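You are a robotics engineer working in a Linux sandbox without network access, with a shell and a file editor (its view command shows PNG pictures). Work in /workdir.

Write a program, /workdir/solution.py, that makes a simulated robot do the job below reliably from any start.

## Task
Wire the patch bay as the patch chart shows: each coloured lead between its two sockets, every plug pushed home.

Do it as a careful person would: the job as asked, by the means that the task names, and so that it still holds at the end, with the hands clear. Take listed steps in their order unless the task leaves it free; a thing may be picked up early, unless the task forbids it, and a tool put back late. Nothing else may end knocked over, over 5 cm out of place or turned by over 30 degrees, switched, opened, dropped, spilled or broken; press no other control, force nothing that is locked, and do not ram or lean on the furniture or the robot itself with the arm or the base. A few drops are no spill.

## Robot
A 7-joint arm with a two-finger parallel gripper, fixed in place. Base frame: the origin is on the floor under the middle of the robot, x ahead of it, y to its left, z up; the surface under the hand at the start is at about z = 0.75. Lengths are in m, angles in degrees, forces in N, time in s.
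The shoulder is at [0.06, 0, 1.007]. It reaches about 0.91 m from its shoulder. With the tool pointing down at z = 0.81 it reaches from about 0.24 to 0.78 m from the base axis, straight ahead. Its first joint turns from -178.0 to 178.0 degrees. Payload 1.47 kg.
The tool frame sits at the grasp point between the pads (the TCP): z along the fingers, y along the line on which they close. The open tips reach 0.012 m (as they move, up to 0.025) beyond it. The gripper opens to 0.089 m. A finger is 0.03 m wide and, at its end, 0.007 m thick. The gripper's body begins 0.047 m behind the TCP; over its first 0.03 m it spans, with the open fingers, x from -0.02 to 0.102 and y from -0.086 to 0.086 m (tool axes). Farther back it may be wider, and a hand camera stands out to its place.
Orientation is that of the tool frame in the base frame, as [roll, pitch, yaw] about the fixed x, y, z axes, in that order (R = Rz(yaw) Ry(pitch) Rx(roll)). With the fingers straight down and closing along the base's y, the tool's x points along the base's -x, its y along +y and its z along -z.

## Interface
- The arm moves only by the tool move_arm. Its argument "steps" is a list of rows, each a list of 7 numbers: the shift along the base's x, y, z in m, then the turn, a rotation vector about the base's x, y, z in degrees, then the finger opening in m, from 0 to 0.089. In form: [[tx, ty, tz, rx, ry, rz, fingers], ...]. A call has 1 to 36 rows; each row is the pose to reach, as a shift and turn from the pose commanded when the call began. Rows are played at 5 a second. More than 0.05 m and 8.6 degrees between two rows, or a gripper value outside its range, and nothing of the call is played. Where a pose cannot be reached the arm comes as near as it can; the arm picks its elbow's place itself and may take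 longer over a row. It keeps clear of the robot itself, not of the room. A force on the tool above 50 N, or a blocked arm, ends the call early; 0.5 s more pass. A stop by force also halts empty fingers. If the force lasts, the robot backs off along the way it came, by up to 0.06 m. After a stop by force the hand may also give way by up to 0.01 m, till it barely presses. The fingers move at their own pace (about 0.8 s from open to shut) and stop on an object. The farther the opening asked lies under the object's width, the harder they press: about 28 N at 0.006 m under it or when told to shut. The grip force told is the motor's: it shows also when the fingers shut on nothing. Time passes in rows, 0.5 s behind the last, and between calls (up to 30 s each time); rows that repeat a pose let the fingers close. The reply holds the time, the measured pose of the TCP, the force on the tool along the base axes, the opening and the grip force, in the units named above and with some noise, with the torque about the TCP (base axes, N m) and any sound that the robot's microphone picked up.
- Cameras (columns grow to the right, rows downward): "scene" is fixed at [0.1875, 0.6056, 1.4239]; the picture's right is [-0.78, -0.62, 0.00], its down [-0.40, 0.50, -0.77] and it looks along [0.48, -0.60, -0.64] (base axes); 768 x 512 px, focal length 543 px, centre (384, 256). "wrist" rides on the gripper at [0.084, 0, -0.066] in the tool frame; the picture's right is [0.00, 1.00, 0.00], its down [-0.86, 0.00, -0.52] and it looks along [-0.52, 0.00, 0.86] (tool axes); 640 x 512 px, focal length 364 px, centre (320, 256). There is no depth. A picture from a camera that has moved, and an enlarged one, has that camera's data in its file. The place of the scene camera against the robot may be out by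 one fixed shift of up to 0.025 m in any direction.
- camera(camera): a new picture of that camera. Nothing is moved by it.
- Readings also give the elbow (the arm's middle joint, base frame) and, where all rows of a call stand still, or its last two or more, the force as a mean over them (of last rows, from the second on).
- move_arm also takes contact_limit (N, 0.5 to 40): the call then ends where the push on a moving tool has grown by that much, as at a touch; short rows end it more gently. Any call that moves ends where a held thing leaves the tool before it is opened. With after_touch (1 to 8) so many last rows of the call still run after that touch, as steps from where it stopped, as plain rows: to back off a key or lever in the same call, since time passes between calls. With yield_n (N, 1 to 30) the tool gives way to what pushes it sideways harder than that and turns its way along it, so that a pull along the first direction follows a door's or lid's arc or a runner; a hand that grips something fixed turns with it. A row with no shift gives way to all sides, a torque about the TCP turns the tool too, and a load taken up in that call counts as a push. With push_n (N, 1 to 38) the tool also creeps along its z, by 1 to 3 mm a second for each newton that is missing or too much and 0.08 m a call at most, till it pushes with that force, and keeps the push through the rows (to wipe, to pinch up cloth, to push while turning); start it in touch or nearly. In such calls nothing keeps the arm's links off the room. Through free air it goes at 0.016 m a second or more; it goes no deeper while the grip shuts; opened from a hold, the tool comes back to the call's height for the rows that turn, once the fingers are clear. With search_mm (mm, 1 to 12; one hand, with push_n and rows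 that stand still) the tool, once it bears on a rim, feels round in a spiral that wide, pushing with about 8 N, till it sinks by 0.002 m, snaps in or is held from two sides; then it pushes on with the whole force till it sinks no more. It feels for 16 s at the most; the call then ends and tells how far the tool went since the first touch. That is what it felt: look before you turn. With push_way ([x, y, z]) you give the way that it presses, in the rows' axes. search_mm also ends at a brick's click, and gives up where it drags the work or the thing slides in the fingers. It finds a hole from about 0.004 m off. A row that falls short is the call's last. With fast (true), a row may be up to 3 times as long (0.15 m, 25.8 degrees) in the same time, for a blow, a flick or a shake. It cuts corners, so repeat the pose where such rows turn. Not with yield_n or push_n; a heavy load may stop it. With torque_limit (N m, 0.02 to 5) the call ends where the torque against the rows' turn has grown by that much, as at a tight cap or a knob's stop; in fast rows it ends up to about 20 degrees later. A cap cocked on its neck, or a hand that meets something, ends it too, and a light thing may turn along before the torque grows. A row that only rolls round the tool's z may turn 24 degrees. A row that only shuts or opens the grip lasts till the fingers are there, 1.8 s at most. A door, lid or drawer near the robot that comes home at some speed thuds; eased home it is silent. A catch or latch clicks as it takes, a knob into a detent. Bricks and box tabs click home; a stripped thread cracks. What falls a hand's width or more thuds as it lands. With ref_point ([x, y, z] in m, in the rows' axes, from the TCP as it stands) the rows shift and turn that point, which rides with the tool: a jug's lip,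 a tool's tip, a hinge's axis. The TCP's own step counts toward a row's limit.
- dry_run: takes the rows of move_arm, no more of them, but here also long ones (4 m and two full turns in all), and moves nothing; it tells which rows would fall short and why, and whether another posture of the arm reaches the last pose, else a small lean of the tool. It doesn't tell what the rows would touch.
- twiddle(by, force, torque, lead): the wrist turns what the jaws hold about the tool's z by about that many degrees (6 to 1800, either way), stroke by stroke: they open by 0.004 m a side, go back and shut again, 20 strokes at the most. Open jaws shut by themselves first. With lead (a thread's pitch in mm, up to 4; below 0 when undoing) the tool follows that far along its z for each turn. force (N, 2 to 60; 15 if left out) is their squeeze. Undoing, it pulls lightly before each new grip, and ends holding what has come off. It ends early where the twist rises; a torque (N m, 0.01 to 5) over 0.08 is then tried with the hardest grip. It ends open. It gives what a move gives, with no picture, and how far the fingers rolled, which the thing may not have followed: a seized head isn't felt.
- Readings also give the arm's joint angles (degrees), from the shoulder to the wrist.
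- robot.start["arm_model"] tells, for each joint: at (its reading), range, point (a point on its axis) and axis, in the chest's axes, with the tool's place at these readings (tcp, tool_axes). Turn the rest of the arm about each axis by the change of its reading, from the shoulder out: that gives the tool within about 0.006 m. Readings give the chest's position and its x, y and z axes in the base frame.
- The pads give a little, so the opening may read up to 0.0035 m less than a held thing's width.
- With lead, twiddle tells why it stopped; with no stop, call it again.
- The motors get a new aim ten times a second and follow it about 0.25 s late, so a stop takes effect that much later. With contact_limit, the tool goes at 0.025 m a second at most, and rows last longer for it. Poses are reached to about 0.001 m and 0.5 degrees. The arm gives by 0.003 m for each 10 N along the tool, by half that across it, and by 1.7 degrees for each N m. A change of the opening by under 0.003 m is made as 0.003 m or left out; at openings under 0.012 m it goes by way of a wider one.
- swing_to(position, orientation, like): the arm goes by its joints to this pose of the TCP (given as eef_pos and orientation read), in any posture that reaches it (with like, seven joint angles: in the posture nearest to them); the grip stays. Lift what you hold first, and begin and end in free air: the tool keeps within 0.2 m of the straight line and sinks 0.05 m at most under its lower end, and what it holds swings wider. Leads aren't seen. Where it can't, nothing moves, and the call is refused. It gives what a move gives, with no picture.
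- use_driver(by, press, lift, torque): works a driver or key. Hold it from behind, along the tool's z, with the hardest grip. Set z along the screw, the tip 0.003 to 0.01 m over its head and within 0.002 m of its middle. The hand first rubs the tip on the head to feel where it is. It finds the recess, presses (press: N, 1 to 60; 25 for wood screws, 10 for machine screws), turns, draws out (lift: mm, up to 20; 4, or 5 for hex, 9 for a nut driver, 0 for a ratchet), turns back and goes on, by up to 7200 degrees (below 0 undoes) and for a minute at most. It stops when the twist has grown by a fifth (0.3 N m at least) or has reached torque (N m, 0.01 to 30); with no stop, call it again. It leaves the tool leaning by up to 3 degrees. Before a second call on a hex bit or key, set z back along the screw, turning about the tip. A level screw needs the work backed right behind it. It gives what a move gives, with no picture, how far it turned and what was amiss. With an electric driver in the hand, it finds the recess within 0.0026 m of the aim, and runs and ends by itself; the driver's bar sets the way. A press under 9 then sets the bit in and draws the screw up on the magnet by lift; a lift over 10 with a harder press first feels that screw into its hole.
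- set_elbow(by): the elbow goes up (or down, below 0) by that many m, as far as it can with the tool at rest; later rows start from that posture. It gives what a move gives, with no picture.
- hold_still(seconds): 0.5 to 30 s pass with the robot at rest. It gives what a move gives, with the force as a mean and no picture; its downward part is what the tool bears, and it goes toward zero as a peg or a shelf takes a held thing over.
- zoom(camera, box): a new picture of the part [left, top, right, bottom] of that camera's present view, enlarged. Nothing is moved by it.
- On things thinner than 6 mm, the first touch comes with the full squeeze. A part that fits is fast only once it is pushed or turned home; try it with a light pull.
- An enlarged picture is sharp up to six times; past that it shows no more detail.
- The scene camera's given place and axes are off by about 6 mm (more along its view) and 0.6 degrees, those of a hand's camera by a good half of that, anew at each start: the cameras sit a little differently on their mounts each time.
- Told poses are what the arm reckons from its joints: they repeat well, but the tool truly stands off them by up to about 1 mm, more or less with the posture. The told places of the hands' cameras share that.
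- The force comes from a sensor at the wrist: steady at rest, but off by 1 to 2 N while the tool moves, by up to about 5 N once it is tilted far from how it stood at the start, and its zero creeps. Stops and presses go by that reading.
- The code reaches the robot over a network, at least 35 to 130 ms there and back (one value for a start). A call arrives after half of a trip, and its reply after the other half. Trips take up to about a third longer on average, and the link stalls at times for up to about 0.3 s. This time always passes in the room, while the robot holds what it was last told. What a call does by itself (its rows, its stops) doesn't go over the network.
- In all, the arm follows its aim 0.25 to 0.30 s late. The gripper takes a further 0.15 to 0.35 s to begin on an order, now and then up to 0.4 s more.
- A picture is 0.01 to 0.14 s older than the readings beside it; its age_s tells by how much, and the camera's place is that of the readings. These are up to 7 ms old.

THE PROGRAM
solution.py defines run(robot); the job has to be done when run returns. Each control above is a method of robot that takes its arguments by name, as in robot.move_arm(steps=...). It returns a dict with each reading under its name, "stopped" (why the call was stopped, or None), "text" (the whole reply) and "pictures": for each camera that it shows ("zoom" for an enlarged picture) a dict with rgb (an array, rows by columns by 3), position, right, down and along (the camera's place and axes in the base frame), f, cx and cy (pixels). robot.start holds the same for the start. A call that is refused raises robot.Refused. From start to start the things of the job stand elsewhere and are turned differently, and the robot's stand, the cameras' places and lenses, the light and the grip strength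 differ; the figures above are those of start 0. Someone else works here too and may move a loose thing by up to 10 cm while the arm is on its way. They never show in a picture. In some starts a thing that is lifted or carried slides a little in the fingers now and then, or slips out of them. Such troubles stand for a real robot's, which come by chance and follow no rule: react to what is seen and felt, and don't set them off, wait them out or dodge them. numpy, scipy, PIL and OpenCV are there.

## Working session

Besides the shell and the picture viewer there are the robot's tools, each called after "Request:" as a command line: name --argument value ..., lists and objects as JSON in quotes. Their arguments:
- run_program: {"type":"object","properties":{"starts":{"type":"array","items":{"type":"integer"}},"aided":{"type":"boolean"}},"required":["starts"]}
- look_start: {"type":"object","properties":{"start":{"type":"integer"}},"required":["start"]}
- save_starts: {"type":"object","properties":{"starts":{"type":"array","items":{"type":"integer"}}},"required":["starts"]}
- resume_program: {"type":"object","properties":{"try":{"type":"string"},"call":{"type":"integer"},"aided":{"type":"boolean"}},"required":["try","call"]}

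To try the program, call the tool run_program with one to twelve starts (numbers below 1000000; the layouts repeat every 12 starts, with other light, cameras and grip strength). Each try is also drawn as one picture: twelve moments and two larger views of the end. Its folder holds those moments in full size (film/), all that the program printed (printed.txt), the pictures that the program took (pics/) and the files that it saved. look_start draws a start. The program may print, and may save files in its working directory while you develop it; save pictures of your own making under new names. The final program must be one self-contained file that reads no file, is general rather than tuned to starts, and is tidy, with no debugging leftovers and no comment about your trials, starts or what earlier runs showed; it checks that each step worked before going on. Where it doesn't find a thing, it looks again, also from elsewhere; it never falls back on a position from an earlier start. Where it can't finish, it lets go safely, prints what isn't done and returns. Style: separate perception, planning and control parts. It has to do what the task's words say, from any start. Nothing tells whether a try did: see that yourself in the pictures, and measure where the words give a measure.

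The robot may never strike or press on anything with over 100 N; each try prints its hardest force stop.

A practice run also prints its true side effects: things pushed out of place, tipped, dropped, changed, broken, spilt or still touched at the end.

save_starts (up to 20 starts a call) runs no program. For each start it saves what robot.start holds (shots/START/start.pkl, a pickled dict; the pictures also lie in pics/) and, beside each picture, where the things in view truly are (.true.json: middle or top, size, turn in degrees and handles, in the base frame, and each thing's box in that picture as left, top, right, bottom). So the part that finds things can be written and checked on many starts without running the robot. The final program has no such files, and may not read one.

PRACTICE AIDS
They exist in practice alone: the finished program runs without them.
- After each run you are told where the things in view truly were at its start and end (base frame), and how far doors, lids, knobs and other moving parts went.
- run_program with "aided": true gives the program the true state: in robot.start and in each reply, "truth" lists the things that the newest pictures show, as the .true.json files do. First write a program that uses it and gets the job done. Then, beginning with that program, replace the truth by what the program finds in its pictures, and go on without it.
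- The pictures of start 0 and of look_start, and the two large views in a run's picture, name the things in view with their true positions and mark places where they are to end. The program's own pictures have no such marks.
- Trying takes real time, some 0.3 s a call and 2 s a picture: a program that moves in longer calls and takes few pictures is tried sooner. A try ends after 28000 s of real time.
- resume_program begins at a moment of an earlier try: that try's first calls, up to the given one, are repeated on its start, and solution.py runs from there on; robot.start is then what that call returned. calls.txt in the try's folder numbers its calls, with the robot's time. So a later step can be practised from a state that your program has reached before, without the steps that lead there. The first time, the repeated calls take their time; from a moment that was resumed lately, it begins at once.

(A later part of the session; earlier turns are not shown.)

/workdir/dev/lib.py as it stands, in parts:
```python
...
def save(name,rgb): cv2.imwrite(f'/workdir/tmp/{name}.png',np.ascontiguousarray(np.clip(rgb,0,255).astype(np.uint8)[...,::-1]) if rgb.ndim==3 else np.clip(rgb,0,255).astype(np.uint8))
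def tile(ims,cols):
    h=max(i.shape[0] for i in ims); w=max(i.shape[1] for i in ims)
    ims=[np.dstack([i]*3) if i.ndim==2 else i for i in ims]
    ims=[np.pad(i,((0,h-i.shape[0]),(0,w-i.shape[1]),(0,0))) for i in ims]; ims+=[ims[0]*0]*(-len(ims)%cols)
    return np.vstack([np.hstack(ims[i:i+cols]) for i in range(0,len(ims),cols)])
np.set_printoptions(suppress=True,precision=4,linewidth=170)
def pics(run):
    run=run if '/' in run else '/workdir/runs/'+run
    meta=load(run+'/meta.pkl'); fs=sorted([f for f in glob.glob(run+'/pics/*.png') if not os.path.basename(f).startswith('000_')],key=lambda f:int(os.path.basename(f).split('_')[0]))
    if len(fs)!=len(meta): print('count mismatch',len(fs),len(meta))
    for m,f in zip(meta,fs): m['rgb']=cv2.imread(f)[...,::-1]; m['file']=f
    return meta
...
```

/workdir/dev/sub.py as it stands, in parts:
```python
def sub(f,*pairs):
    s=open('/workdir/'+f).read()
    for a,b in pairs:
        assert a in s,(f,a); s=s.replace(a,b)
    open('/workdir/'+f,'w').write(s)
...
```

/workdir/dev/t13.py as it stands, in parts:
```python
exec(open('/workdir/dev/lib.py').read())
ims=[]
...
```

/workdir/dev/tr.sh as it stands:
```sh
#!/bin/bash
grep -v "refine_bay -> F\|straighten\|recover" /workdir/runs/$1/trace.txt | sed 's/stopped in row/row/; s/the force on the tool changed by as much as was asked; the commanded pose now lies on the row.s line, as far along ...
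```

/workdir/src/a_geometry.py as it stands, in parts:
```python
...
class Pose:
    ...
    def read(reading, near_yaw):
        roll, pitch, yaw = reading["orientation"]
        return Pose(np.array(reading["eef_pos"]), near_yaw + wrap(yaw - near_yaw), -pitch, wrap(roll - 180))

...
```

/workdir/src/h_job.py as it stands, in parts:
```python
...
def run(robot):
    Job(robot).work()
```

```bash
            options.append((judge.cost(home, JUST_OPEN, 0.005) + abs(turned) / 100 + abs(pitch + 35) / 60, home.shifted(height * UP)))
    return cheapest(options)


'''
s=s.replace("PAD_HALF_WIDTH, PAD_END = 0.015, 0.025\nLANE = -0.19\n","PAD_CORNERS = np.array([[-0.015, 0, 0.025], [0.015, 0, 0.025]])\nLANE, HANG_HEIGHT = -0.19, 0.43\n")
open('src/f_plans.py','w').write(s)

s=open('src/e_room.py').read()
s=s.replace('''    def distances(self, points):
        """From each point to the bay or the chart."""
        result = box_distance(self.bay.to_local(points), [*-BAY_HALF, -0.2], [*BAY_HALF, 0])
''','''    def floor(self, point):
        """The height of what a thing at this point lies on."""
        local = self.bay.to_local(point)
        return self.bay.origin[2] if np.all(np.abs(local[:2]) < BAY_HALF + 0.015) and local[2] > 0 else TABLE_Z

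    def distances(self, points, top=0.0):
        """From each point to the chart or to the bay, taken as reaching up to `top` over its face."""
        result = box_distance(self.bay.to_local(points), [*-BAY_HALF, -0.2], [*BAY_HALF, top])
''')
s=s.replace('''        return Judge(self, [point for plug in plugs for point in plug.at(np.arange(-0.042, 0.027, 0.006))], self.cords())''','''        on_bay = apart_from is not None and 0 < apart_from[2] - self.bay.origin[2] < 0.015
        return Judge(self, [plug.at(np.arange(-0.042, 0.027, 0.006)) for plug in plugs], -0.005 if on_bay else 0.0)''')
s=s.replace('''    def __init__(self, room, plug_points, cord_points):
        self.room = room
''','''    def __init__(self, room, plug_points, bay_top):
        self.room, self.bay_top = room, bay_top
''').replace("(plug_points, cord_points))","(plug_points, room.cords()))").replace("self.room.distances(points).min()","self.room.distances(points, self.bay_top).min()")
open('src/e_room.py','w').write(s)

s=open('src/g_arm.py').read()
a=s.index('    def play('); b=s.index('    def look(')
s=s[:a]+'''    def play(self, way, **options):
        """One call; gives what cut it short, if anything did."""
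        self.reading = self.robot.move_arm(steps=self.rows(way), **options)
        trouble = self.reading["stopped"] or ("out of reach" if "out of reach" in self.reading["text"] else None)
        self.pose = self.measured if trouble or "push_n" in options or "yield_n" in options else way[-1]
        return trouble

    def move(self, *poses, step=0.04, rest=0, **options):
        way = densify([self.pose, *poses], step)
        way += way[-1:] * rest
        was_holding = self.holding
        while way:
            rows = way[:MOST_ROWS]
            trouble = self.play(rows, **options)
            if was_holding and not self.holding:
                raise Setback("the plug slipped out of the fingers")
            if trouble and "left the tool" not in trouble:
                raise Setback(trouble.split(";")[0])
            gaps = [norm(pose.position - self.pose.position) + 0.1 * np.abs(pose.axes - self.pose.axes).max() for pose in rows]
            way = way[np.argmin(gaps) + 1:] or way[-1:] if trouble else way[MOST_ROWS:]

    def move_until_touch(self, goal, tolerance, limit=5):
        """Go slowly to a pose; a touch may end the move within the tolerance."""
        try:
            self.move(goal, step=0.0025, contact_limit=limit)
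        except Setback:
            if norm(self.pose.position - goal.position) > tolerance:
                raise

    def grip(self, opening):
        if opening != self.opening:
            self.opening = opening
            self.play([self.pose] * 3)

    def push_down(self, force, rows, **options):
        """Push with a force; tells whether something snapped in."""
        self.play([self.pose] * rows, push_n=float(np.clip(force, 1, 38)), push_way=[0, 0, -1], **options)
        return any(line.startswith("heard") and "snap" in line for line in self.reading["text"].splitlines())

'''+s[b:]
s=s.replace("        self.trail = []\n","")
open('src/g_arm.py','w').write(s)

s=open('src/d_plugs.py').read()
s=s.replace("- 0.05 * ramp(gap, 0.001, 0.006) - 0.03 * ramp(abs(ways[:, 2]), 0, 0.15)","- 0.07 * ramp(gap, 0.001, 0.006) - 0.5 * gap - 0.04 * ramp(abs(ways[:, 2]), 0, 0.15)")
s=s.replace('''                found.append(polish(sights, settle_depth(sights, sight, plug)))
''','''                fits = [polish(sights, start) for start in (settle_depth(sights, sight, plug), flattened(sight.picture, plug))]
                found.append(max(fits, key=lambda fit: fit.support.sum() + plausibility(fit.front[None], fit.way[None])[0]))
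''')
s=s.replace('''def distinct(plugs''','''def flattened(picture, plug):
    """The pose flat on the table that looks most alike in the picture."""
    middle, front = picture.on_level(picture.project(np.array([plug.middle, plug.front])), LYING_Z)
    return Plug(middle + unit(front - middle) * BARREL_LENGTH / 2, unit(front - middle))


def distinct(plugs''')
a=s.index('def standing_height')
s=s[:a]+'''def standing_height(sights, hole):
    """How far above the bay the barrel of a plug standing in the hole is; None if no such plug shows."""
    heights = np.arange(0, 0.026, 0.001)
    ways = unit(np.array(list(itertools.product(*[(-0.12, -0.06, 0, 0.06, 0.12)] * 2, [-1.0]))))
    scores = np.array([[sight.match(hole - height * ways, ways).max() for height in heights] for sight in sights])
    scores = np.sort(scores, 0)[-2:].mean(0) + 0.1 * (heights == 0)
    return heights[scores.argmax()] if scores.max() > 0.5 else None


'''
open('src/d_plugs.py','w').write(s)
E
cat > src/h_job.py <<'E'
# ---------------------------------------------------------------------------
# Control: looking round
# ---------------------------------------------------------------------------

CALIBRATION_VIEWS = [(0.34, 0, 50), (0.28, -70, 45), (0.28, -70, 10), (0.24, 0, 20), (0.26, 130, -5), (0.28, 70, 35)]
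INSPECTION_VIEWS = [(0.36, -45, 65), (0.34, -10, 70), (0.34, 20, 60), (0.36, 55, 65)]


class Scout:
    """Moves the empty hand about and keeps the picture of the room up to date."""

    def __init__(self, arm):
        self.arm = arm
        self.room = Room()
        self.patches, self.paper = [], None

    def travel(self, goal, rest=0):
        self.arm.move(*self.room.judge().route(self.arm.pose, goal, opening=max(self.arm.opening, JUST_OPEN)), rest=rest)

    def go_home(self):
        self.travel(HOME)
        if self.arm.contorted:
            self.arm.straighten()

    def look_from(self, pose):
        self.travel(pose, rest=2)
        self.arm.grip(WIDE_OPEN)
        return self.arm.look()

    def sights(self, pictures, patch):
        return [Sight(picture, patch.rgb, self.paper) for picture in pictures]

    def find_bay(self):
        """Look for the bay from high above the table, then from the side."""
        for y in (0, -0.2, 0.2):
            self.arm.move(Pose(np.array([0.5, y, 1.12]), 0.0, 35.0), rest=2)
            self.arm.grip(WIDE_OPEN)
            picture = self.arm.look()
            bay = locate_bay(picture)
            bay = bay and refine_bay(picture, bay)
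            if bay and picture.contains(picture.project(bay.to_base(1.3 * SOCKETS))).all():
                self.room.bay = bay
                return
        self.room.bay = locate_bay(self.arm.look_at_scene()) or self.room.bay
        if self.room.bay is None:
            raise Setback("the bay is nowhere to be seen")

    def study_bay(self):
        """Find the bay, and calibrate the hand camera on its sockets."""
        self.arm.move(HOME)
        self.arm.straighten()
        self.find_bay()
        pictures = [self.look_from(viewing(self.room.bay.origin, *view)) for view in CALIBRATION_VIEWS]
        result = calibrate(pictures, locate_bay(pictures[0]) or self.room.bay)
        if result is None:
            raise Setback("the pictures of the bay do not agree")
        self.arm.mount, self.room.bay = result

    def study_chart(self):
        for side, distance in [(0, 0.48), (0.15, 0.52), (-0.15, 0.52), (0, 0.42)]:
            picture = self.look_from(viewing(np.array([0.86, self.room.bay.origin[1] + side, 0.85]), distance, 60 * side, 70, 10))
            chart = locate_chart(picture)
            result = chart and read_chart(picture, chart)
            if result:
                self.patches, self.paper = result
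                self.room.chart, self.room.loose = chart, {patch: [] for patch in self.patches}
                return
        raise Setback("the chart cannot be read")

    def loose_plugs(self, patch, pictures):
        standing = [Plug(self.room.bay.sockets[socket], -UP) for socket in patch.sockets if socket in self.room.filled]
        eye = pictures[0].origin
        return [plug for plug in find_plugs(self.sights(pictures, patch))
                if self.room.distances(plug.at(np.array([-0.03, 0, 0.028]))).min() > -0.003
                and all(norm(np.cross(other.middle - eye, unit(plug.middle - eye))) > 0.015 for other in standing)]

    def look_over(self, spot):
        """Look down on a spot and note the loose plugs round it; gives those that show, by patch."""
        room, seen = self.room, {}
        if self.arm.contorted:
            self.go_home()
        picture = self.look_from(plan_overview(room, spot, self.arm.pose))
        if has_left(picture, room.bay):
            self.find_bay()
        for patch in self.patches:
            count = len(room.empty(patch))
            seen[patch] = self.loose_plugs(patch, [picture])[:count] if count else []
            unseen = [plug for plug in room.loose[patch] if all(norm(plug.middle - new.middle) > 0.025 for new in seen[patch])]
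            unseen.sort(key=lambda plug: -norm(plug.middle - spot))
            room.loose[patch] = (seen[patch] + unseen)[:count]
        return seen

    def find(self, patch):
        """The lead's loose plugs, freshly seen: first where they should be, then all over the table."""
        hints, count = [plug.middle for plug in self.room.loose[patch]], len(self.room.empty(patch))
        centre = np.mean(hints or SWEEP, 0)
        found = []
        for spot in [centre] + hints[:2 * (len(hints) > 1)] + sorted(SWEEP, key=lambda spot: norm(spot - centre)):
            seen = self.look_over(spot)[patch]
            found = seen + [plug for plug in found if all(norm((plug.middle - new.middle)[:2]) > 0.025 for new in seen)]
            if len(found) >= count:
                break
        self.room.loose[patch] = found[:count]
        return found[:count]

    def inspect(self):
        """Check from several sides which sockets have their plugs; tells whether anything was not as noted."""
        room = self.room
        self.go_home()
        self.find_bay()
        pictures = [self.look_from(viewing(room.bay.origin, *view, 8)) for view in INSPECTION_VIEWS]
        bare = {socket for picture in pictures for socket in sight_sockets(picture, room.bay, 0.004)[0]}
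        before = set(room.filled), set(room.home)
        for patch in self.patches:
            sights = self.sights(pictures, patch)
            for socket in patch.sockets:
                height = None if socket in bare else standing_height(sights, room.bay.sockets[socket])
                if socket in bare:
                    room.note_unplugged(socket)
                elif height is not None and (height > 0.006 or socket not in room.filled):
                    room.note_standing(socket, patch, height)
        return before != (set(room.filled), set(room.home))


# ---------------------------------------------------------------------------
# Control: handling leads and plugs
# ---------------------------------------------------------------------------

HELD_PLUG_BOX = [160, 190, 480, 446]
ENTER_FORCE, PUSH_HOME_FORCE, MOST_PULL = 11.0, 23.0, 22.0


class Hand:
    """Picks plugs up, lays leads out and plugs them in. `held` is the plug in the fingers, in the tool frame."""

    def __init__(self, scout):
        self.scout, self.arm, self.room = scout, scout.arm, scout.room
        self.patch, self.held = None, None

    def pick_up(self, patch, plug, plan):
        """Look closely at a plug and grasp it as `plan` says; gives the plug as it lay."""
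        arm, scout, pictures = self.arm, self.scout, []
        grasp = plan(plug)
        if grasp is None:
            raise Setback("no room to grasp the plug")
        arm.grip(ROUND_PLUG)
        for side in (-1, 1):
            scout.travel(grasp.shifted(grasp.axes @ [-0.015, 0.03 * side, -0.09] + 0.015 * UP), rest=1)
            pictures.append(arm.look())
        closer = cheapest([(norm(seen.middle - plug.middle), seen) for seen in scout.loose_plugs(patch, pictures)], 0.06)
        if closer is None:
            raise Setback("the plug is not where it was")
        self.room.note_moved(patch, plug, closer)
        grasp = plan(closer)
        if grasp is None:
            raise Setback("no room to grasp the plug")
        scout.travel(grasp.backed(0.04), rest=1)
        if polish(scout.sights([arm.look()], patch), closer, 0.001, 0.03).support[0] < 0.4:
            raise Setback("the plug has been moved")
        arm.move_until_touch(grasp, 0.007)
        arm.grip(0)
        if not arm.holds_barrel:
            raise Setback("the fingers missed the barrel")
        self.room.note_moved(patch, closer, None)
        held = closer.inside(arm.measured)
        self.patch, self.held = patch, Plug(held.front * [1, 0, 1], unit(held.way * [1, 0, 1]))
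        return closer

    def let_go(self, opening):
        self.held = None
        self.arm.grip(opening)
        self.arm.move(self.arm.pose.backed(0.06), step=0.01, contact_limit=8)

    def set_down(self, end):
        self.arm.move_until_touch(end, 0.015)
        self.room.note_moved(self.patch, None, self.held.outside(self.arm.pose))
        self.let_go(ROUND_PLUG)

    def put_down(self):
        """Lay the held plug in front of the bay."""
        way, end = plan_putting_down(self.room, self.arm.pose, self.held, tethered_places(self.room.bay, self.patch.sockets[0]))
        self.arm.move(*way, step=0.02, contact_limit=7)
        self.set_down(end)

    def hoist(self, other_end):
        self.arm.move(*plan_hoisting(self.room, self.arm.pose, self.held, other_end), step=0.02, contact_limit=5)

    def draw_out(self, entry):
        """Free a cord from under the bay. Pulled upwards it takes the bay's weight off itself and slides."""
        arm, held = self.arm, self.held
        swing, way = plan_drawing_out(arm.pose, held, entry)
        arm.move(*swing, step=0.01)
        slack = 0
        while slack < 3 and norm(arm.pose.to_base(held.tail) - entry) < CORD_LENGTH + 0.03:
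            pose = arm.pose
            arm.move(Pose.placing(held.middle, pose.to_base(held.middle) + 0.02 * way, pose.yaw, 0.95 * pose.pitch), step=0.005, rest=2)
            slack = slack + 1 if -arm.force @ way < 3 else 0
            if norm(arm.force) > MOST_PULL:
                raise Setback("the cord is stuck under the bay")

    def lay(self, line):
        way, end = plan_laying(self.room, self.arm.pose, self.held, line)
        self.room.loose[self.patch] = [line[1]]
        self.arm.move(*way[:-1], step=0.016)
        self.arm.move(way[-1], step=0.02, contact_limit=5)
        self.set_down(end)

    def move_lead(self, patch, plug, line, caught=False):
        """Lift a lead by this plug and lay it along the line."""
        trapped = any(cord_entry(self.room.bay, end, 0.03 if caught else -0.01) is not None for end in self.room.loose[patch])
        plug = self.pick_up(patch, plug, lambda seen: plan_lifting_grasp(self.room, seen, 30 if trapped else 10))
        entry = cord_entry(self.room.bay, plug, 0.06)
        if trapped and entry is not None:
            self.draw_out(entry)
        self.hoist((self.room.loose[patch] or [plug])[0].middle)
        self.lay(line)
        if trapped:
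            self.scout.find_bay()

    def check_hold(self, marks=3):
        """Measure anew how the plug sits in the fingers; gives it in the base frame."""
        held = measure_held(self.arm.look(HELD_PLUG_BOX), self.arm.measured, self.held, marks)
        if held is None:
            raise Setback("the plug does not show between the fingers")
        self.held = held
        return held.outside(self.arm.measured)

    def take_aim(self, socket):
        """Bring the tip just over the socket, going by pictures that show both; gives the place of the hole."""
        arm = self.arm
        for _ in range(3):
            bay = refine_bay(arm.look(), self.room.bay)
            if bay is None:
                raise Setback("the sockets are not where they were")
            plug, hole = self.check_hold(), bay.sockets[socket]
            settled = angle_between(plug.way, -UP) < 5 and norm((plug.tip - hole)[:2]) < 0.006
            if angle_between(self.held.way, UP) > 68:
                raise Setback("the plug has turned in the fingers")
            arm.move(aimed(self.held, hole + (0.003 if settled else 0.01) * UP, arm.pose.yaw), step=0.004, rest=3, contact_limit=8)
            if settled:
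                break
        return hole

    def clear_hole(self, hole):
        """Push any cord away from round the hole with the plug's tip."""
        over = aimed(self.held, hole + 0.0012 * UP, self.arm.pose.yaw)
        strokes = [over.shifted(reach * heading(self.room.bay.yaw + way)) for way in range(0, 360, 60) for reach in (0.02, 0)]
        with suppress(Setback):
            self.arm.move(over, *strokes, step=0.005, contact_limit=6)
        self.arm.move(self.arm.pose.shifted(0.008 * UP), over.shifted(0.008 * UP), step=0.005, rest=2, contact_limit=8)

    def enter(self, socket, obstructed=False):
        """Feel the held plug into the socket, far enough for it to stand by itself."""
        arm = self.arm
        for attempt in range(3):
            hole = self.take_aim(socket)
            if attempt or obstructed:
                self.clear_hole(hole)
                hole = self.take_aim(socket)
            above, zero = arm.pose, arm.force[2]
            arm.push_down(ENTER_FORCE + zero, 3, search_mm=4 + attempt)
            if 0.006 < above.position[2] - arm.pose.position[2] < 0.018:
                arm.push_down(ENTER_FORCE + zero, 8, yield_n=1)
                arm.push_down(1 + zero, 5, yield_n=1)
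            plug = self.check_hold(marks=2)
            if plug.tip[2] < hole[2] - 0.008 and norm((plug.tip - hole)[:2]) < 0.008:
                self.room.note_standing(socket, self.patch, plug.front[2] - hole[2])
                return hole
            arm.move(arm.pose.raised_to(above.position[2] + 0.005), above.shifted(0.01 * UP), step=0.004, rest=2, contact_limit=15)
        raise Setback("the plug does not enter the socket")

    def grasp_standing(self, socket, hole, lift=0.0):
        """Shut the fingers on the plug in the socket, or above its barrel; gives the force reading at rest."""
        arm, height = self.arm, self.room.standing[socket]
        self.patch, self.held = self.room.filled[socket], None
        arm.grip(JUST_OPEN)
        arm.move_until_touch(plan_pressing_grasp(self.room, hole, height + lift, arm.pose.yaw), 0.008, limit=7)
        arm.move(arm.pose, rest=2)
        zero = arm.force[2]
        arm.grip(0)
        if not arm.holding:
            self.room.note_unplugged(socket)
            raise Setback("the plug has fallen out of the socket")
        self.held = Plug(hole + height * UP, -UP).inside(arm.measured)
        return zero

    def press_home(self, socket, hole):
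        """Push the standing plug in: by its barrel and, if the fingers slide on that, by its shoulder."""
        arm = self.arm
        for lift, force in [(0, PUSH_HOME_FORCE), (0.03, PUSH_HOME_FORCE + 7)]:
            zero = self.grasp_standing(socket, hole, lift)
            snapped = arm.push_down(force + zero, 14, yield_n=1) or arm.push_down(force + zero + 5, 8, yield_n=1)
            arm.push_down(1 + zero, 6, yield_n=1)
            height = 0 if snapped else self.check_hold(marks=2).front[2] - hole[2]
            if height < 0.0015:
                del self.room.standing[socket]
                break
            self.room.standing[socket] = height
            if height < 0.007:
                break
        self.let_go(JUST_OPEN)

    def insert(self, patch, socket, plug):
        self.pick_up(patch, plug, lambda seen: plan_inserting_grasp(self.room, seen, 45 if socket < 8 else 60))
        yaw = plan_lean(self.room, socket, self.held)
        self.arm.move(*plan_carry(self.room, patch, socket, self.arm.pose, self.held, yaw), step=0.02, rest=1, contact_limit=7)
        hole = self.enter(socket)
        self.room.loose[patch] = tethered_places(self.room.bay, socket)[:len(self.room.empty(patch))]
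        self.press_home(socket, hole)

    def unplug(self, socket):
        arm, room, hole = self.arm, self.room, self.room.bay.sockets[socket]
        grasp = plan_pressing_grasp(room, hole, room.standing.setdefault(socket, 0.0), usual_lean(room.bay, socket))
        if norm(arm.pose.position - grasp.position) > 0.08:
            self.scout.go_home()
            arm.grip(JUST_OPEN)
            self.scout.travel(grasp.backed(0.08))
        self.grasp_standing(socket, hole)
        arm.move(arm.pose.shifted((0.04 - room.standing[socket]) * UP), step=0.002, rest=2, contact_limit=MOST_PULL)
        room.note_unplugged(socket)

    def reseat(self, socket):
        """Take out a plug that would not go home, clear its socket and put it in again."""
        self.unplug(socket)
        self.press_home(socket, self.enter(socket, obstructed=True))

    def recover(self):
        """Get the hand empty and clear after a setback."""
        arm = self.arm
        in_socket = self.patch and any(socket in self.room.standing for socket in self.patch.sockets)
        with suppress(Setback):
            if arm.holding and self.held and not in_socket:
                self.put_down()
        if self.held and not in_socket:
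            self.room.note_moved(self.patch, None, lying(*arm.pose.position[:2], 0))
        with suppress(Setback):
            self.let_go(max(arm.opening, JUST_OPEN))
        with suppress(Setback):
            self.scout.go_home()


# ---------------------------------------------------------------------------
# Control: the job
# ---------------------------------------------------------------------------

class Job:
    def __init__(self, robot):
        self.scout = Scout(Arm(robot))
        self.hand, self.room = Hand(self.scout), self.scout.room

    def attempt(self, step, *arguments):
        try:
            step(*arguments)
            return True
        except Setback as setback:
            print(f"Setback: {setback}.")
            self.hand.recover()
            return False

    def move_lead(self, patch, plugs, line, tries):
        plugs = easiest_first(self.room, plugs)
        if not plugs:
            raise Setback("no plug of the lead can be reached")
        self.hand.move_lead(patch, plugs[tries % len(plugs)], line, caught=tries > 1)

    def park(self, patch, tries):
        plugs = self.scout.find(patch)
        if any(in_the_way(self.room.bay, plug) for plug in plugs):
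            self.move_lead(patch, plugs, plan_parking(self.room, patch), tries)

    def clear_lane(self, patch):
        for other, tries in itertools.product(self.scout.patches, range(2)):
            if other is not patch and len(self.room.empty(other)) == 2 and any(in_the_way(self.room.bay, plug) for plug in self.room.loose[other]):
                self.attempt(self.park, other, tries)

    def advance(self, patch, tries):
        """Take the next step with a lead; `tries` counts the steps since a plug last went home or came out."""
        room, hand, (first, second) = self.room, self.hand, patch.sockets
        for socket in patch.sockets:
            if socket in room.standing:
                return hand.reseat(socket)
        plugs, empty = self.scout.find(patch), room.empty(patch)
        if len(plugs) < len(empty) and self.scout.inspect():
            return None
        if len(empty) == 2:
            plug = ready_plug(room, first, plugs) if tries % 4 < 3 else None
            return hand.insert(patch, first, plug) if plug else self.move_lead(patch, plugs, plan_lane(room, patch), tries)
        if empty == [second] and plugs and tries < 6:
            if tries % 3 < 2 and 60 < azimuth(plugs[0].way) % 360 < 200 and plan_inserting_grasp(room, plugs[0], 60):
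                return hand.insert(patch, second, plugs[0])
            if plan_lifting_grasp(room, plugs[0]):
                hand.pick_up(patch, plugs[0], lambda seen: plan_lifting_grasp(room, seen))
                return hand.put_down()
        hand.unplug(first if empty == [second] else second)
        hand.hoist(room.bay.sockets[empty[0]])
        return hand.lay(plan_lane(room, patch))

    def wire(self, patch):
        self.clear_lane(patch)
        tries = 0
        for _ in range(14):
            before = self.room.home
            if before.issuperset(patch.sockets):
                return
            self.attempt(self.advance, patch, tries)
            tries = tries + 1 if self.room.home == before else 0

    def survey(self):
        for spot in SWEEP:
            self.scout.look_over(spot)

    def unfinished(self):
        return [patch for patch in work_order(self.scout.patches) if not self.room.home.issuperset(patch.sockets)]

    def work(self):
        for step in (self.scout.study_bay, self.scout.study_chart, self.survey):
            if not any(self.attempt(step) for _ in range(3)):
                print("Not done: no lead has been wired.")
                return
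        for _ in range(3):
            for patch in self.unfinished():
                self.wire(patch)
            self.attempt(self.scout.inspect)
            if not self.unfinished():
                break
        self.attempt(self.scout.travel, HOME)
        print("\n".join(f"Not done: {patch.name}." for patch in self.unfinished()) or "All leads are wired.")


def run(robot):
    Job(robot).work()
E
python3 - <<'E'
import re
def sub(f,*pairs):
    s=open('/workdir/'+f).read()
    for a,b in pairs:
        assert a in s,(f,a); s=s.replace(a,b)
    open('/workdir/'+f,'w').write(s)
sub('src/f_plans.py',('''def in_lane(bay, plug):
    out, across, _ = bay.to_local(plug.middle)
    return -0.33 < out < -BAY_HALF[0] and abs(across) < BAY_HALF[1] + 0.02
''','''def in_the_way(bay, plug):
    """Whether a plug lies in front of the bay, or its cord under it."""
    out, across, _ = bay.to_local(plug.middle)
    return (-0.33 < out < -BAY_HALF[0] and abs(across) < BAY_HALF[1] + 0.02) or cord_entry(bay, plug) is not None
'''))
sub('src/e_room.py',('''    """What is known about the table: the bay, the chart, each lead's loose plugs and the sockets in use."""
    bay: Bay
''','''    """What is known about the table: the bay, the chart, each lead's loose plugs, the lead in each socket,
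    and how high those plugs stand that are in a socket but not home."""
    bay: Bay = None
'''),('''    filled: dict = field(default_factory=dict)
''','''    filled: dict = field(default_factory=dict)
    standing: dict = field(default_factory=dict)

    @property
    def home(self):
        return set(self.filled) - set(self.standing)

    def empty(self, patch):
        return [socket for socket in patch.sockets if socket not in self.filled]

    def note_moved(self, patch, old, new):
        self.loose[patch] = [plug for plug in self.loose[patch] + [new] if plug is not old and plug is not None]

    def note_standing(self, socket, patch, height):
        self.filled[socket], self.standing[socket] = patch, height

    def note_unplugged(self, socket):
        self.filled.pop(socket, None)
        self.standing.pop(socket, None)
'''),('''        result = box_distance(self.bay.to_local(points), [*-BAY_HALF, -0.2], [*BAY_HALF, top])
        if self.chart is not None:
            result = np.minimum(result, box_distance(self.chart.to_local(points), [-0.008, -0.225, 0], [0.2, 0.225, 0.315]))
        return result
''','''        boxes = [(self.bay, [*-BAY_HALF, -0.2], [*BAY_HALF, top]), (self.chart, [-0.008, -0.225, 0], [0.2, 0.225, 0.315])]
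        return np.min([np.ones(len(points))] + [box_distance(frame.to_local(points), *box) for frame, *box in boxes if frame], 0)
'''))
sub('src/b_bay.py',('def locate_bay(picture, top_z):','def locate_bay(picture):'),('np.full_like(x, top_z)','np.full_like(x, TABLE_Z + BAY_HEIGHT)'),
('''    if len(indices) < 3:
        return None
    spread = np.array([1, 1, 0.001, 0.004, 0.004, 1])
''','''    if len(indices) == 0:
        return None
    spread = np.array([0.004, 0.004, 0.001, 0.004, 0.004, 0.02])
'''),('''    return bay.moved(fit.x) if np.median(np.abs(fit.fun[6:])) < 2 else None
''','''    return bay.moved(fit.x) if np.median(np.abs(fit.fun[6:])) < 2 else None


def has_left(picture, bay):
    """Whether the picture shows the bay's sockets, but hardly any where they were."""
    found = locate_bay(picture)
    return found is not None and len(sight_sockets(picture, found, 0.005)[0]) > 2 + len(sight_sockets(picture, bay, 0.005)[0])
'''))
sub('src/g_arm.py',('''    @property
    def contorted''','''    def look_at_scene(self):
        return Picture(self.robot.camera(camera="scene")["pictures"]["scene"])

    @property
    def contorted'''))
s=open('/workdir/dev/trace.py').read()
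a=s.index("for _n in ('drag'"); b=s.index("def _snap")
s=s[:a]+'''for _n in ('move_lead', 'draw_out', 'insert', 'put_down', 'recover', 'reseat', 'unplug', 'clear_hole'): _wrap(Hand, _n)
for _n in ('find_bay', 'inspect'): _wrap(Scout, _n)
_wrap(Arm, 'straighten'); _wrap(Scout, 'find', False); _wrap(Room, 'note_standing'); _wrap(Room, 'note_unplugged')
for _n in ('standing_height', 'refine_bay'): _wrap(globals(), _n, False)
_mh = measure_held
def measure_held(picture, pose, expected, marks=3):
    r = _mh(picture, pose, expected, marks); SPY.meta[-1].update(tag='held', expected=(expected.front, expected.way), marks=marks)
    _t('   held', marks, None if r is None else f"{((r.middle - expected.middle) * 1000).round(1)} {angle_between(r.way, expected.way):.1f}"); return r
'''+s[b:s.index("_adv = Job.advance")]+'''def _traced(name):
    f = getattr(Job, name)
    def g(job, patch, *a):
        SPY.extra = dict(mount=job.scout.arm.mount, colour=patch.rgb, paper=job.scout.paper, name=_fmt(patch), bay=(job.room.bay.origin, job.room.bay.axes), colours=[p.rgb for p in job.scout.patches])
        try: return f(job, patch, *a)
        except Setback as e: _t('SETBACK', e, [f.name for f in _tb.extract_tb(e.__traceback__) if f.name != 'g'][1:]); raise
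        finally: _snap(job, _fmt(patch))
    setattr(Job, name, g)
_traced('advance'); _traced('park')
class _Enough(Exception): pass
_att = Job.attempt; _SETBACKS = []; MOST_SETBACKS = 8; MOST_TIME = 2200
def _attempt(job, *a):
    ok = _att(job, *a)
    if not ok: _SETBACKS.append(1)
    if len(_SETBACKS) >= MOST_SETBACKS or SPY.last['time_s'] > MOST_TIME: raise _Enough
    return ok
Job.attempt = _attempt
def print(*a, **k):
    if 'file' in k: return _b.print(*a, **k)
    _t('PRINT', *a) if a[0].startswith('Setback') else _b.print(*a)
def run(robot):
    job = Job(robot)
    try: job.work()
    except _Enough: _b.print('cut short')
    _b.print(len(job.room.home), 'home', len(_SETBACKS), 'setbacks'); _t('END', len(job.room.home), 'home', len(_SETBACKS), 'setbacks', SPY.last['time_s'])
'''
open('/workdir/dev/trace.py','w').write(s)
E
cat > dev/sub.py <<'E'
def sub(f,*pairs):
    s=open('/workdir/'+f).read()
    for a,b in pairs:
        assert a in s,(f,a); s=s.replace(a,b)
    open('/workdir/'+f,'w').write(s)
def between(f,a,b,new):
    s=open('/workdir/'+f).read(); i=s.index(a); j=s.index(b,i) if b else len(s)
    open('/workdir/'+f,'w').write(s[:i]+new+s[j:])
E
cat > dev/x1.py <<'E'
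MOST_TIME = 330
E
dev/b.sh dev/x1.py; python3 -m pyflakes solution.py 2>&1 | head; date
```

```text
python3.13: No module named pyflakes
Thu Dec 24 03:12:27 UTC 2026
```

Request:
run_program --starts '[24,27,33]' --aided true

```text
start 24: the program ran to its end; ended at 359 s after 128 calls; force stops 0; side effects: none; picture: runs/018_start24/film.png
truly, at the start (base frame, m): green patch lead middle [0.607, 0.322, 0.753]; green plug middle [0.488, 0.347, 0.757], turned -91.0 degrees; green plug middle [0.487, 0.301, 0.757], turned -91.0 degrees; white patch lead middle [0.589, 0.223, 0.753]; white plug middle [0.468, 0.245, 0.757], turned -89.0 degrees; white plug middle [0.469, 0.199, 0.757], turned -89.0 degrees; red patch lead middle [0.81, 0.153, 0.753]; red plug middle [0.695, 0.193, 0.757], turned -98.0 degrees; red plug middle [0.688, 0.148, 0.757], turned -98.0 degrees; blue patch lead middle [0.669, -0.28, 0.753]; blue plug middle [0.549, -0.256, 0.757], turned -90.0 degrees; blue plug middle [0.549, -0.302, 0.757], turned -90.0 degrees; yellow patch lead middle [0.711, -0.361, 0.754]; yellow plug middle [0.592, -0.334, 0.757], turned -92.0 degrees; yellow plug middle [0.591, -0.38, 0.757], turned -92.0 degrees; purple patch lead middle [0.589, -0.38, 0.753]
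truly, at the end (base frame, m): green patch lead middle [0.607, 0.322, 0.753]; green plug middle [0.488, 0.347, 0.757], turned -91.0 degrees; green plug middle [0.487, 0.301, 0.757], turned -91.0 degrees; white patch lead middle [0.476, -0.078, 0.754]; white plug middle [0.393, 0.069, 0.757], turned -148.0 degrees; white plug middle [0.41, -0.233, 0.757], turned -25.0 degrees; red patch lead middle [0.81, 0.153, 0.753]; red plug middle [0.695, 0.193, 0.757], turned -98.0 degrees; red plug middle [0.688, 0.148, 0.757], turned -98.0 degrees; blue patch lead middle [0.629, -0.087, 0.844]; blue plug middle [0.646, -0.147, 0.813], turned 163.0 degrees; yellow patch lead middle [0.711, -0.361, 0.754]; yellow plug middle [0.592, -0.334, 0.757], turned -92.0 degrees; yellow plug middle [0.591, -0.38, 0.757], turned -92.0 degrees; purple patch lead middle [0.589, -0.38, 0.753]; purple plug middle [0.467, -0.376, 0.757], turned -81.0 degrees
cut short
2 home 0 setbacks

start 27: the program ran to its end; ended at 398 s after 157 calls; force stops 0; side effects: none; picture: runs/018_start27/film.png
truly, at the start (base frame, m): green patch lead middle [0.539, 0.253, 0.756]; green plug middle [0.452, 0.337, 0.757], turned -123.0 degrees; green plug middle [0.424, 0.297, 0.757], turned -122.0 degrees; white patch lead middle [0.514, 0.224, 0.755]; white plug middle [0.398, 0.183, 0.757], turned -58.0 degrees; white plug middle [0.422, 0.144, 0.757], turned -61.0 degrees; red patch lead middle [0.707, 0.158, 0.753]; red plug middle [0.589, 0.189, 0.757], turned -94.0 degrees; red plug middle [0.586, 0.144, 0.757], turned -94.0 degrees; blue patch lead middle [0.535, -0.198, 0.753]; blue plug middle [0.426, -0.143, 0.757], turned -106.0 degrees; blue plug middle [0.414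, -0.188, 0.757], turned -106.0 degrees; yellow patch lead middle [0.743, -0.328, 0.753]; yellow plug middle [0.622, -0.337, 0.757], turned -75.0 degrees; yellow plug middle [0.634, -0.382, 0.757], turned -75.0 degrees; purple patch lead middle [0.633, -0.527, 0.753]
truly, at the end (base frame, m): green patch lead middle [0.539, 0.253, 0.756]; green plug middle [0.452, 0.337, 0.757], turned -123.0 degrees; green plug middle [0.424, 0.297, 0.757], turned -122.0 degrees; white patch lead middle [0.514, 0.224, 0.755]; white plug middle [0.398, 0.183, 0.757], turned -58.0 degrees; white plug middle [0.422, 0.144, 0.757], turned -61.0 degrees; red patch lead middle [0.707, 0.158, 0.753]; red plug middle [0.589, 0.189, 0.757], turned -94.0 degrees; red plug middle [0.586, 0.144, 0.757], turned -94.0 degrees; blue patch lead middle [0.532, -0.104, 0.848]; blue plug middle [0.608, -0.145, 0.813], turned -175.0 degrees; blue plug middle [0.453, -0.113, 0.757], turned 120.0 degrees; yellow patch lead middle [0.743, -0.328, 0.753]; yellow plug middle [0.622, -0.337, 0.757], turned -75.0 degrees; yellow plug middle [0.634, -0.382, 0.757], turned -75.0 degrees; purple patch lead middle [0.633, -0.527, 0.753]
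cut short
1 home 2 setbacks

start 33: the program ran to its end; ended at 361 s after 145 calls; force stops 0; side effects: pb blue lead is still touched; picture: runs/018_start33/film.png
truly, at the start (base frame, m): green patch lead middle [0.7, 0.326, 0.753]; green plug middle [0.58, 0.303, 0.757], turned -68.0 degrees; green plug middle [0.598, 0.26, 0.757], turned -68.0 degrees; white patch lead middle [0.648, 0.157, 0.753]; white plug middle [0.536, 0.207, 0.757], turned -103.0 degrees; white plug middle [0.526, 0.162, 0.757], turned -103.0 degrees; red patch lead middle [0.541, -0.031, 0.753]; red plug middle [0.452, 0.052, 0.757], turned -122.0 degrees; red plug middle [0.427, 0.014, 0.757], turned -122.0 degrees; blue patch lead middle [0.523, -0.304, 0.754]; blue plug middle [0.452, -0.245, 0.757], turned -67.0 degrees; blue plug middle [0.47, -0.287, 0.757], turned -67.0 degrees; yellow patch lead middle [0.553, -0.436, 0.753]; yellow plug middle [0.441, -0.387, 0.757], turned -103.0 degrees; yellow plug middle [0.431, -0.432, 0.757], turned -103.0 degrees; purple patch lead middle [0.604, -0.516, 0.753]
truly, at the end (base frame, m): green patch lead middle [0.7, 0.326, 0.753]; green plug middle [0.598, 0.26, 0.757], turned -68.0 degrees; white patch lead middle [0.648, 0.157, 0.753]; white plug middle [0.536, 0.207, 0.757], turned -103.0 degrees; white plug middle [0.526, 0.162, 0.757], turned -103.0 degrees; red patch lead middle [0.448, -0.031, 0.762]; red plug middle [0.493, -0.016, 0.757], turned -165.0 degrees; red plug middle [0.438, 0.137, 0.757], turned -154.0 degrees; blue patch lead middle [0.571, -0.201, 0.894]; blue plug middle [0.511, -0.14, 0.771], turned 31.0 degrees; blue plug middle [0.642, -0.254, 0.826], turned 178.0 degrees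; yellow patch lead middle [0.553, -0.436, 0.753]; yellow plug middle [0.441, -0.387, 0.757], turned -103.0 degrees; yellow plug middle [0.431, -0.432, 0.757], turned -103.0 degrees; purple patch lead middle [0.604, -0.516, 0.753]; purple plug middle [0.483, -0.507, 0.757], turned -83.0 degrees
cut short
0 home 3 setbacks
```

```bash
cd /workdir; sed -i 's/straighten\\|recover"/straighten\\|recover\\|PRINT"/; s/s\/stopped in row\/row\/;/s\/stopped in row\/row\/; s\/the force on the tool changed by as much as was asked\/LIMIT\/;/' dev/tr.sh; for s in 24 27 33; do echo == $s; dev/tr.sh 018_start$s 8; done; cat > dev/snaps.py <<'E'
exec(open('/workdir/dev/lib.py').read())
# usage: snaps.py cols width run:tag[:from-to]|run:i,j ...
cols=int(sys.argv[1]); w=int(sys.argv[2]); ims=[]
for a in sys.argv[3:]:
    run,sel,*rng=a.split(':'); run=run.replace('_','_start'); M=pics(run,lazy=True)
    idx=[int(x)%len(M) for x in sel.split(',')] if sel[-1].isdigit() else [i for i,m in enumerate(M) if m['tag'].startswith(sel)]
    if rng: lo,hi=map(int,rng[0].split('-')); idx=[i for i in idx if lo<=i<=hi]
    for i in idx:
        im=cv2.imread(M[i]['file'])[...,::-1]; im=cv2.resize(im,(w,int(w*im.shape[0]/im.shape[1])),interpolation=cv2.INTER_AREA)
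        im=(255*(im/255.)**0.75).astype(np.uint8)
        cv2.putText(im,f"{run.split('start')[1]}:{i}",(4,16),0,0.55,(0,255,255),2); ims.append(im)
save('v',tile(ims,cols))
E
python3 - <<'E'
exec(open('/workdir/dev/sub.py').read())
sub('dev/lib.py',('def pics(run):','def pics(run,lazy=False):'),("m['rgb']=cv2.imread(f)[...,::-1];","m['rgb']=None if lazy else cv2.imread(f)[...,::-1];"))
E
python3 dev/snaps.py 4 380 018_24:snap 018_27:snap 018_33:snap
```

```text
== 24
#14 find -> [P([0.542 -0.253 0.756] az-179 dr0 [1.05]) P([0.542 -0.299 0.756 ] az179 dr-0 [1.02])]
#14 move_lead blue P([0.542 -0.299 0.756 ] az179 dr-0 [1.02]) [P([0.407 -0.276 0.757] az-97 dr0 ) P([0.413 0.129 0.757 ] az83
#19 find -> [P([0.404 -0.277 0.756] az-110 dr3 [0.99]) P([0.383 0.052 0.756] az121 dr-0 [0.93])]
#19 insert blue 6 P([0.404 -0.277 0.756] az-110 dr3 [0.99])
#24 held 3 [3. -0. -1.1] 0.7
#25 held 2 [0.4 -0. -0.4] 0.1
#25 note_standing 6 blue 0.012
#27 find -> [P([0.363 -0.091 0.756 ] az170 dr1 [0.99])]
#27 insert blue 13 P([0.363 -0.091 0.756 ] az170 dr1 [0.99])
#32 held 3 [1.1 -0. -1.7] 0.6
#33 held 2 [0.8 -0. -0.8] 0.2
#33 note_standing 13 blue 0.011
#35 find -> [P([0.461 0.201 0.761] az-178 dr17 [1.04]) P([0.462 0.246 0.764] az-179 dr-11 [1.02])]
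#35 move_lead white P([0.461 0.201 0.761] az-178 dr17 [1.04]) [P([0.411 -0.240 0.757 ] az-97 dr0 ) P([0.417 0.165 0.757 ] az8
#39 END 2 home 0 setbacks 359.0
== 27
#14 find -> [P([0.417 -0.14 0.756] az164 dr-0 [1.08]) P([0.405 -0.184 0.756] az165 dr-0 [1.07])]
#14 move_lead blue P([0.417 -0.14 0.756] az164 dr-0 [1.08]) [P([0.389 -0.327 0.757 ] az-95 dr0 ) P([0.384 0.078 0.757 ] az85 
#17 draw_out [0.519 -0.168 0.756]
#17 SETBACK out of reach ['move_lead', 'move_lead', 'hoist', 'move']
#18 put_down
#19 find_bay
#20 find -> [P([0.463 -0.164 0.756] az-16 dr1 [0.95]) P([0.423 -0.181 0.761] az-127 dr19 [0.8])]
#20 move_lead blue P([0.463 -0.164 0.756] az-16 dr1 [0.95]) [P([0.353 -0.298 0.757 ] az-100 dr0 ) P([0.346 0.113 0.757 ] az80
#23 SETBACK the fingers missed the barrel ['move_lead', 'move_lead', 'pick_up']
#25 find -> [P([0.460 -0.174 0.756] az-30 dr-0 [1.07]) P([0.401 -0.132 0.757] az156 dr2 [0.93])]
#25 move_lead blue P([0.460 -0.174 0.756] az-30 dr-0 [1.07]) [P([0.353 -0.298 0.757 ] az-100 dr0 ) P([0.346 0.113 0.757 ] az8
#28 find_bay
#31 find -> [P([0.373 -0.083 0.756] az84 dr-0 [1.08]) P([0.357 -0.292 0.756] az-71 dr5 [1.01])]
#31 move_lead blue P([0.357 -0.292 0.756] az-71 dr5 [1.01]) [P([0.353 -0.298 0.757 ] az-100 dr0 ) P([0.346 0.113 0.757 ] az80
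#36 find -> [P([0.363 -0.282 0.756 ] az-82 dr7 [1.02]) P([0.394 -0.079 0.758 ] az88 dr-0 [0.82])]
#36 insert blue 6 P([0.363 -0.282 0.756 ] az-82 dr7 [1.02])
#41 held 3 [2.2 -0. 0.9] 4.2
#42 held 2 [-0.3 0. 0.3] 0.0
#42 note_standing 6 blue 0.011
#43 END 1 home 2 setbacks 397.7
== 33
#14 find -> [P([0.422 0.017 0.760] az147 dr-4 [1.07]) P([0.446 0.055 0.757] az148 dr-0 [1.07])]
#14 move_lead red P([0.422 0.017 0.760] az147 dr-4 [1.07]) [P([0.408 0.514 0.757 ] az60 dr0 ) P([0.3 0.283 0.757] az-90 dr0 )
#17 draw_out [0.539 -0.057 0.758]
#17 SETBACK row 3: LIMIT ['move_lead', 'move_lead', 'hoist', 'move']
#18 put_down
#19 find -> [P([0.435 0.143 0.757] az116 dr-0 [1.09]) P([0.491 -0.009 0.758] az106 dr-2 [1.])]
#19 move_lead red P([0.491 -0.009 0.758] az106 dr-2 [1.]) [P([0.408 0.514 0.757 ] az60 dr0 ) P([0.3 0.283 0.757] az-90 dr0 )]
#22 SETBACK row 2: LIMIT ['move_lead', 'move_lead', 'pick_up', 'move_until_touch', 'move']
#24 find_bay
#25 find -> [P([0.445 -0.248 0.756 ] az-157 dr0 [1.09]) P([0.461 -0.289 0.756] az-157 dr-0 [1.08])]
#25 move_lead blue P([0.461 -0.289 0.756] az-157 dr-0 [1.08]) [P([0.356 -0.408 0.757 ] az-83 dr0 ) P([0.347 -0.002 0.757 ] az
#28 draw_out [0.536 -0.258 0.762]
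#28 find_bay
#31 find -> [P([0.356 -0.180 0.756] az-178 dr0 [1.07]) P([0.358 -0.408 0.756] az-79 dr-0 [1.])]
#31 insert blue 6 P([0.358 -0.408 0.756] az-79 dr-0 [1.])
#36 held 3 [-1.2 0. -0. ] 0.9
#37 held 2 [0.3 0. -0.2] 0.1
#37 note_standing 6 blue 0.011
#38 held 2 [0.3 -0. 0.1] 0.0
#38 SETBACK out of reach ['insert', 'press_home', 'grasp_standing', 'move_until_touch', 'move']
#39 END 0 home 3 setbacks 360.7
```

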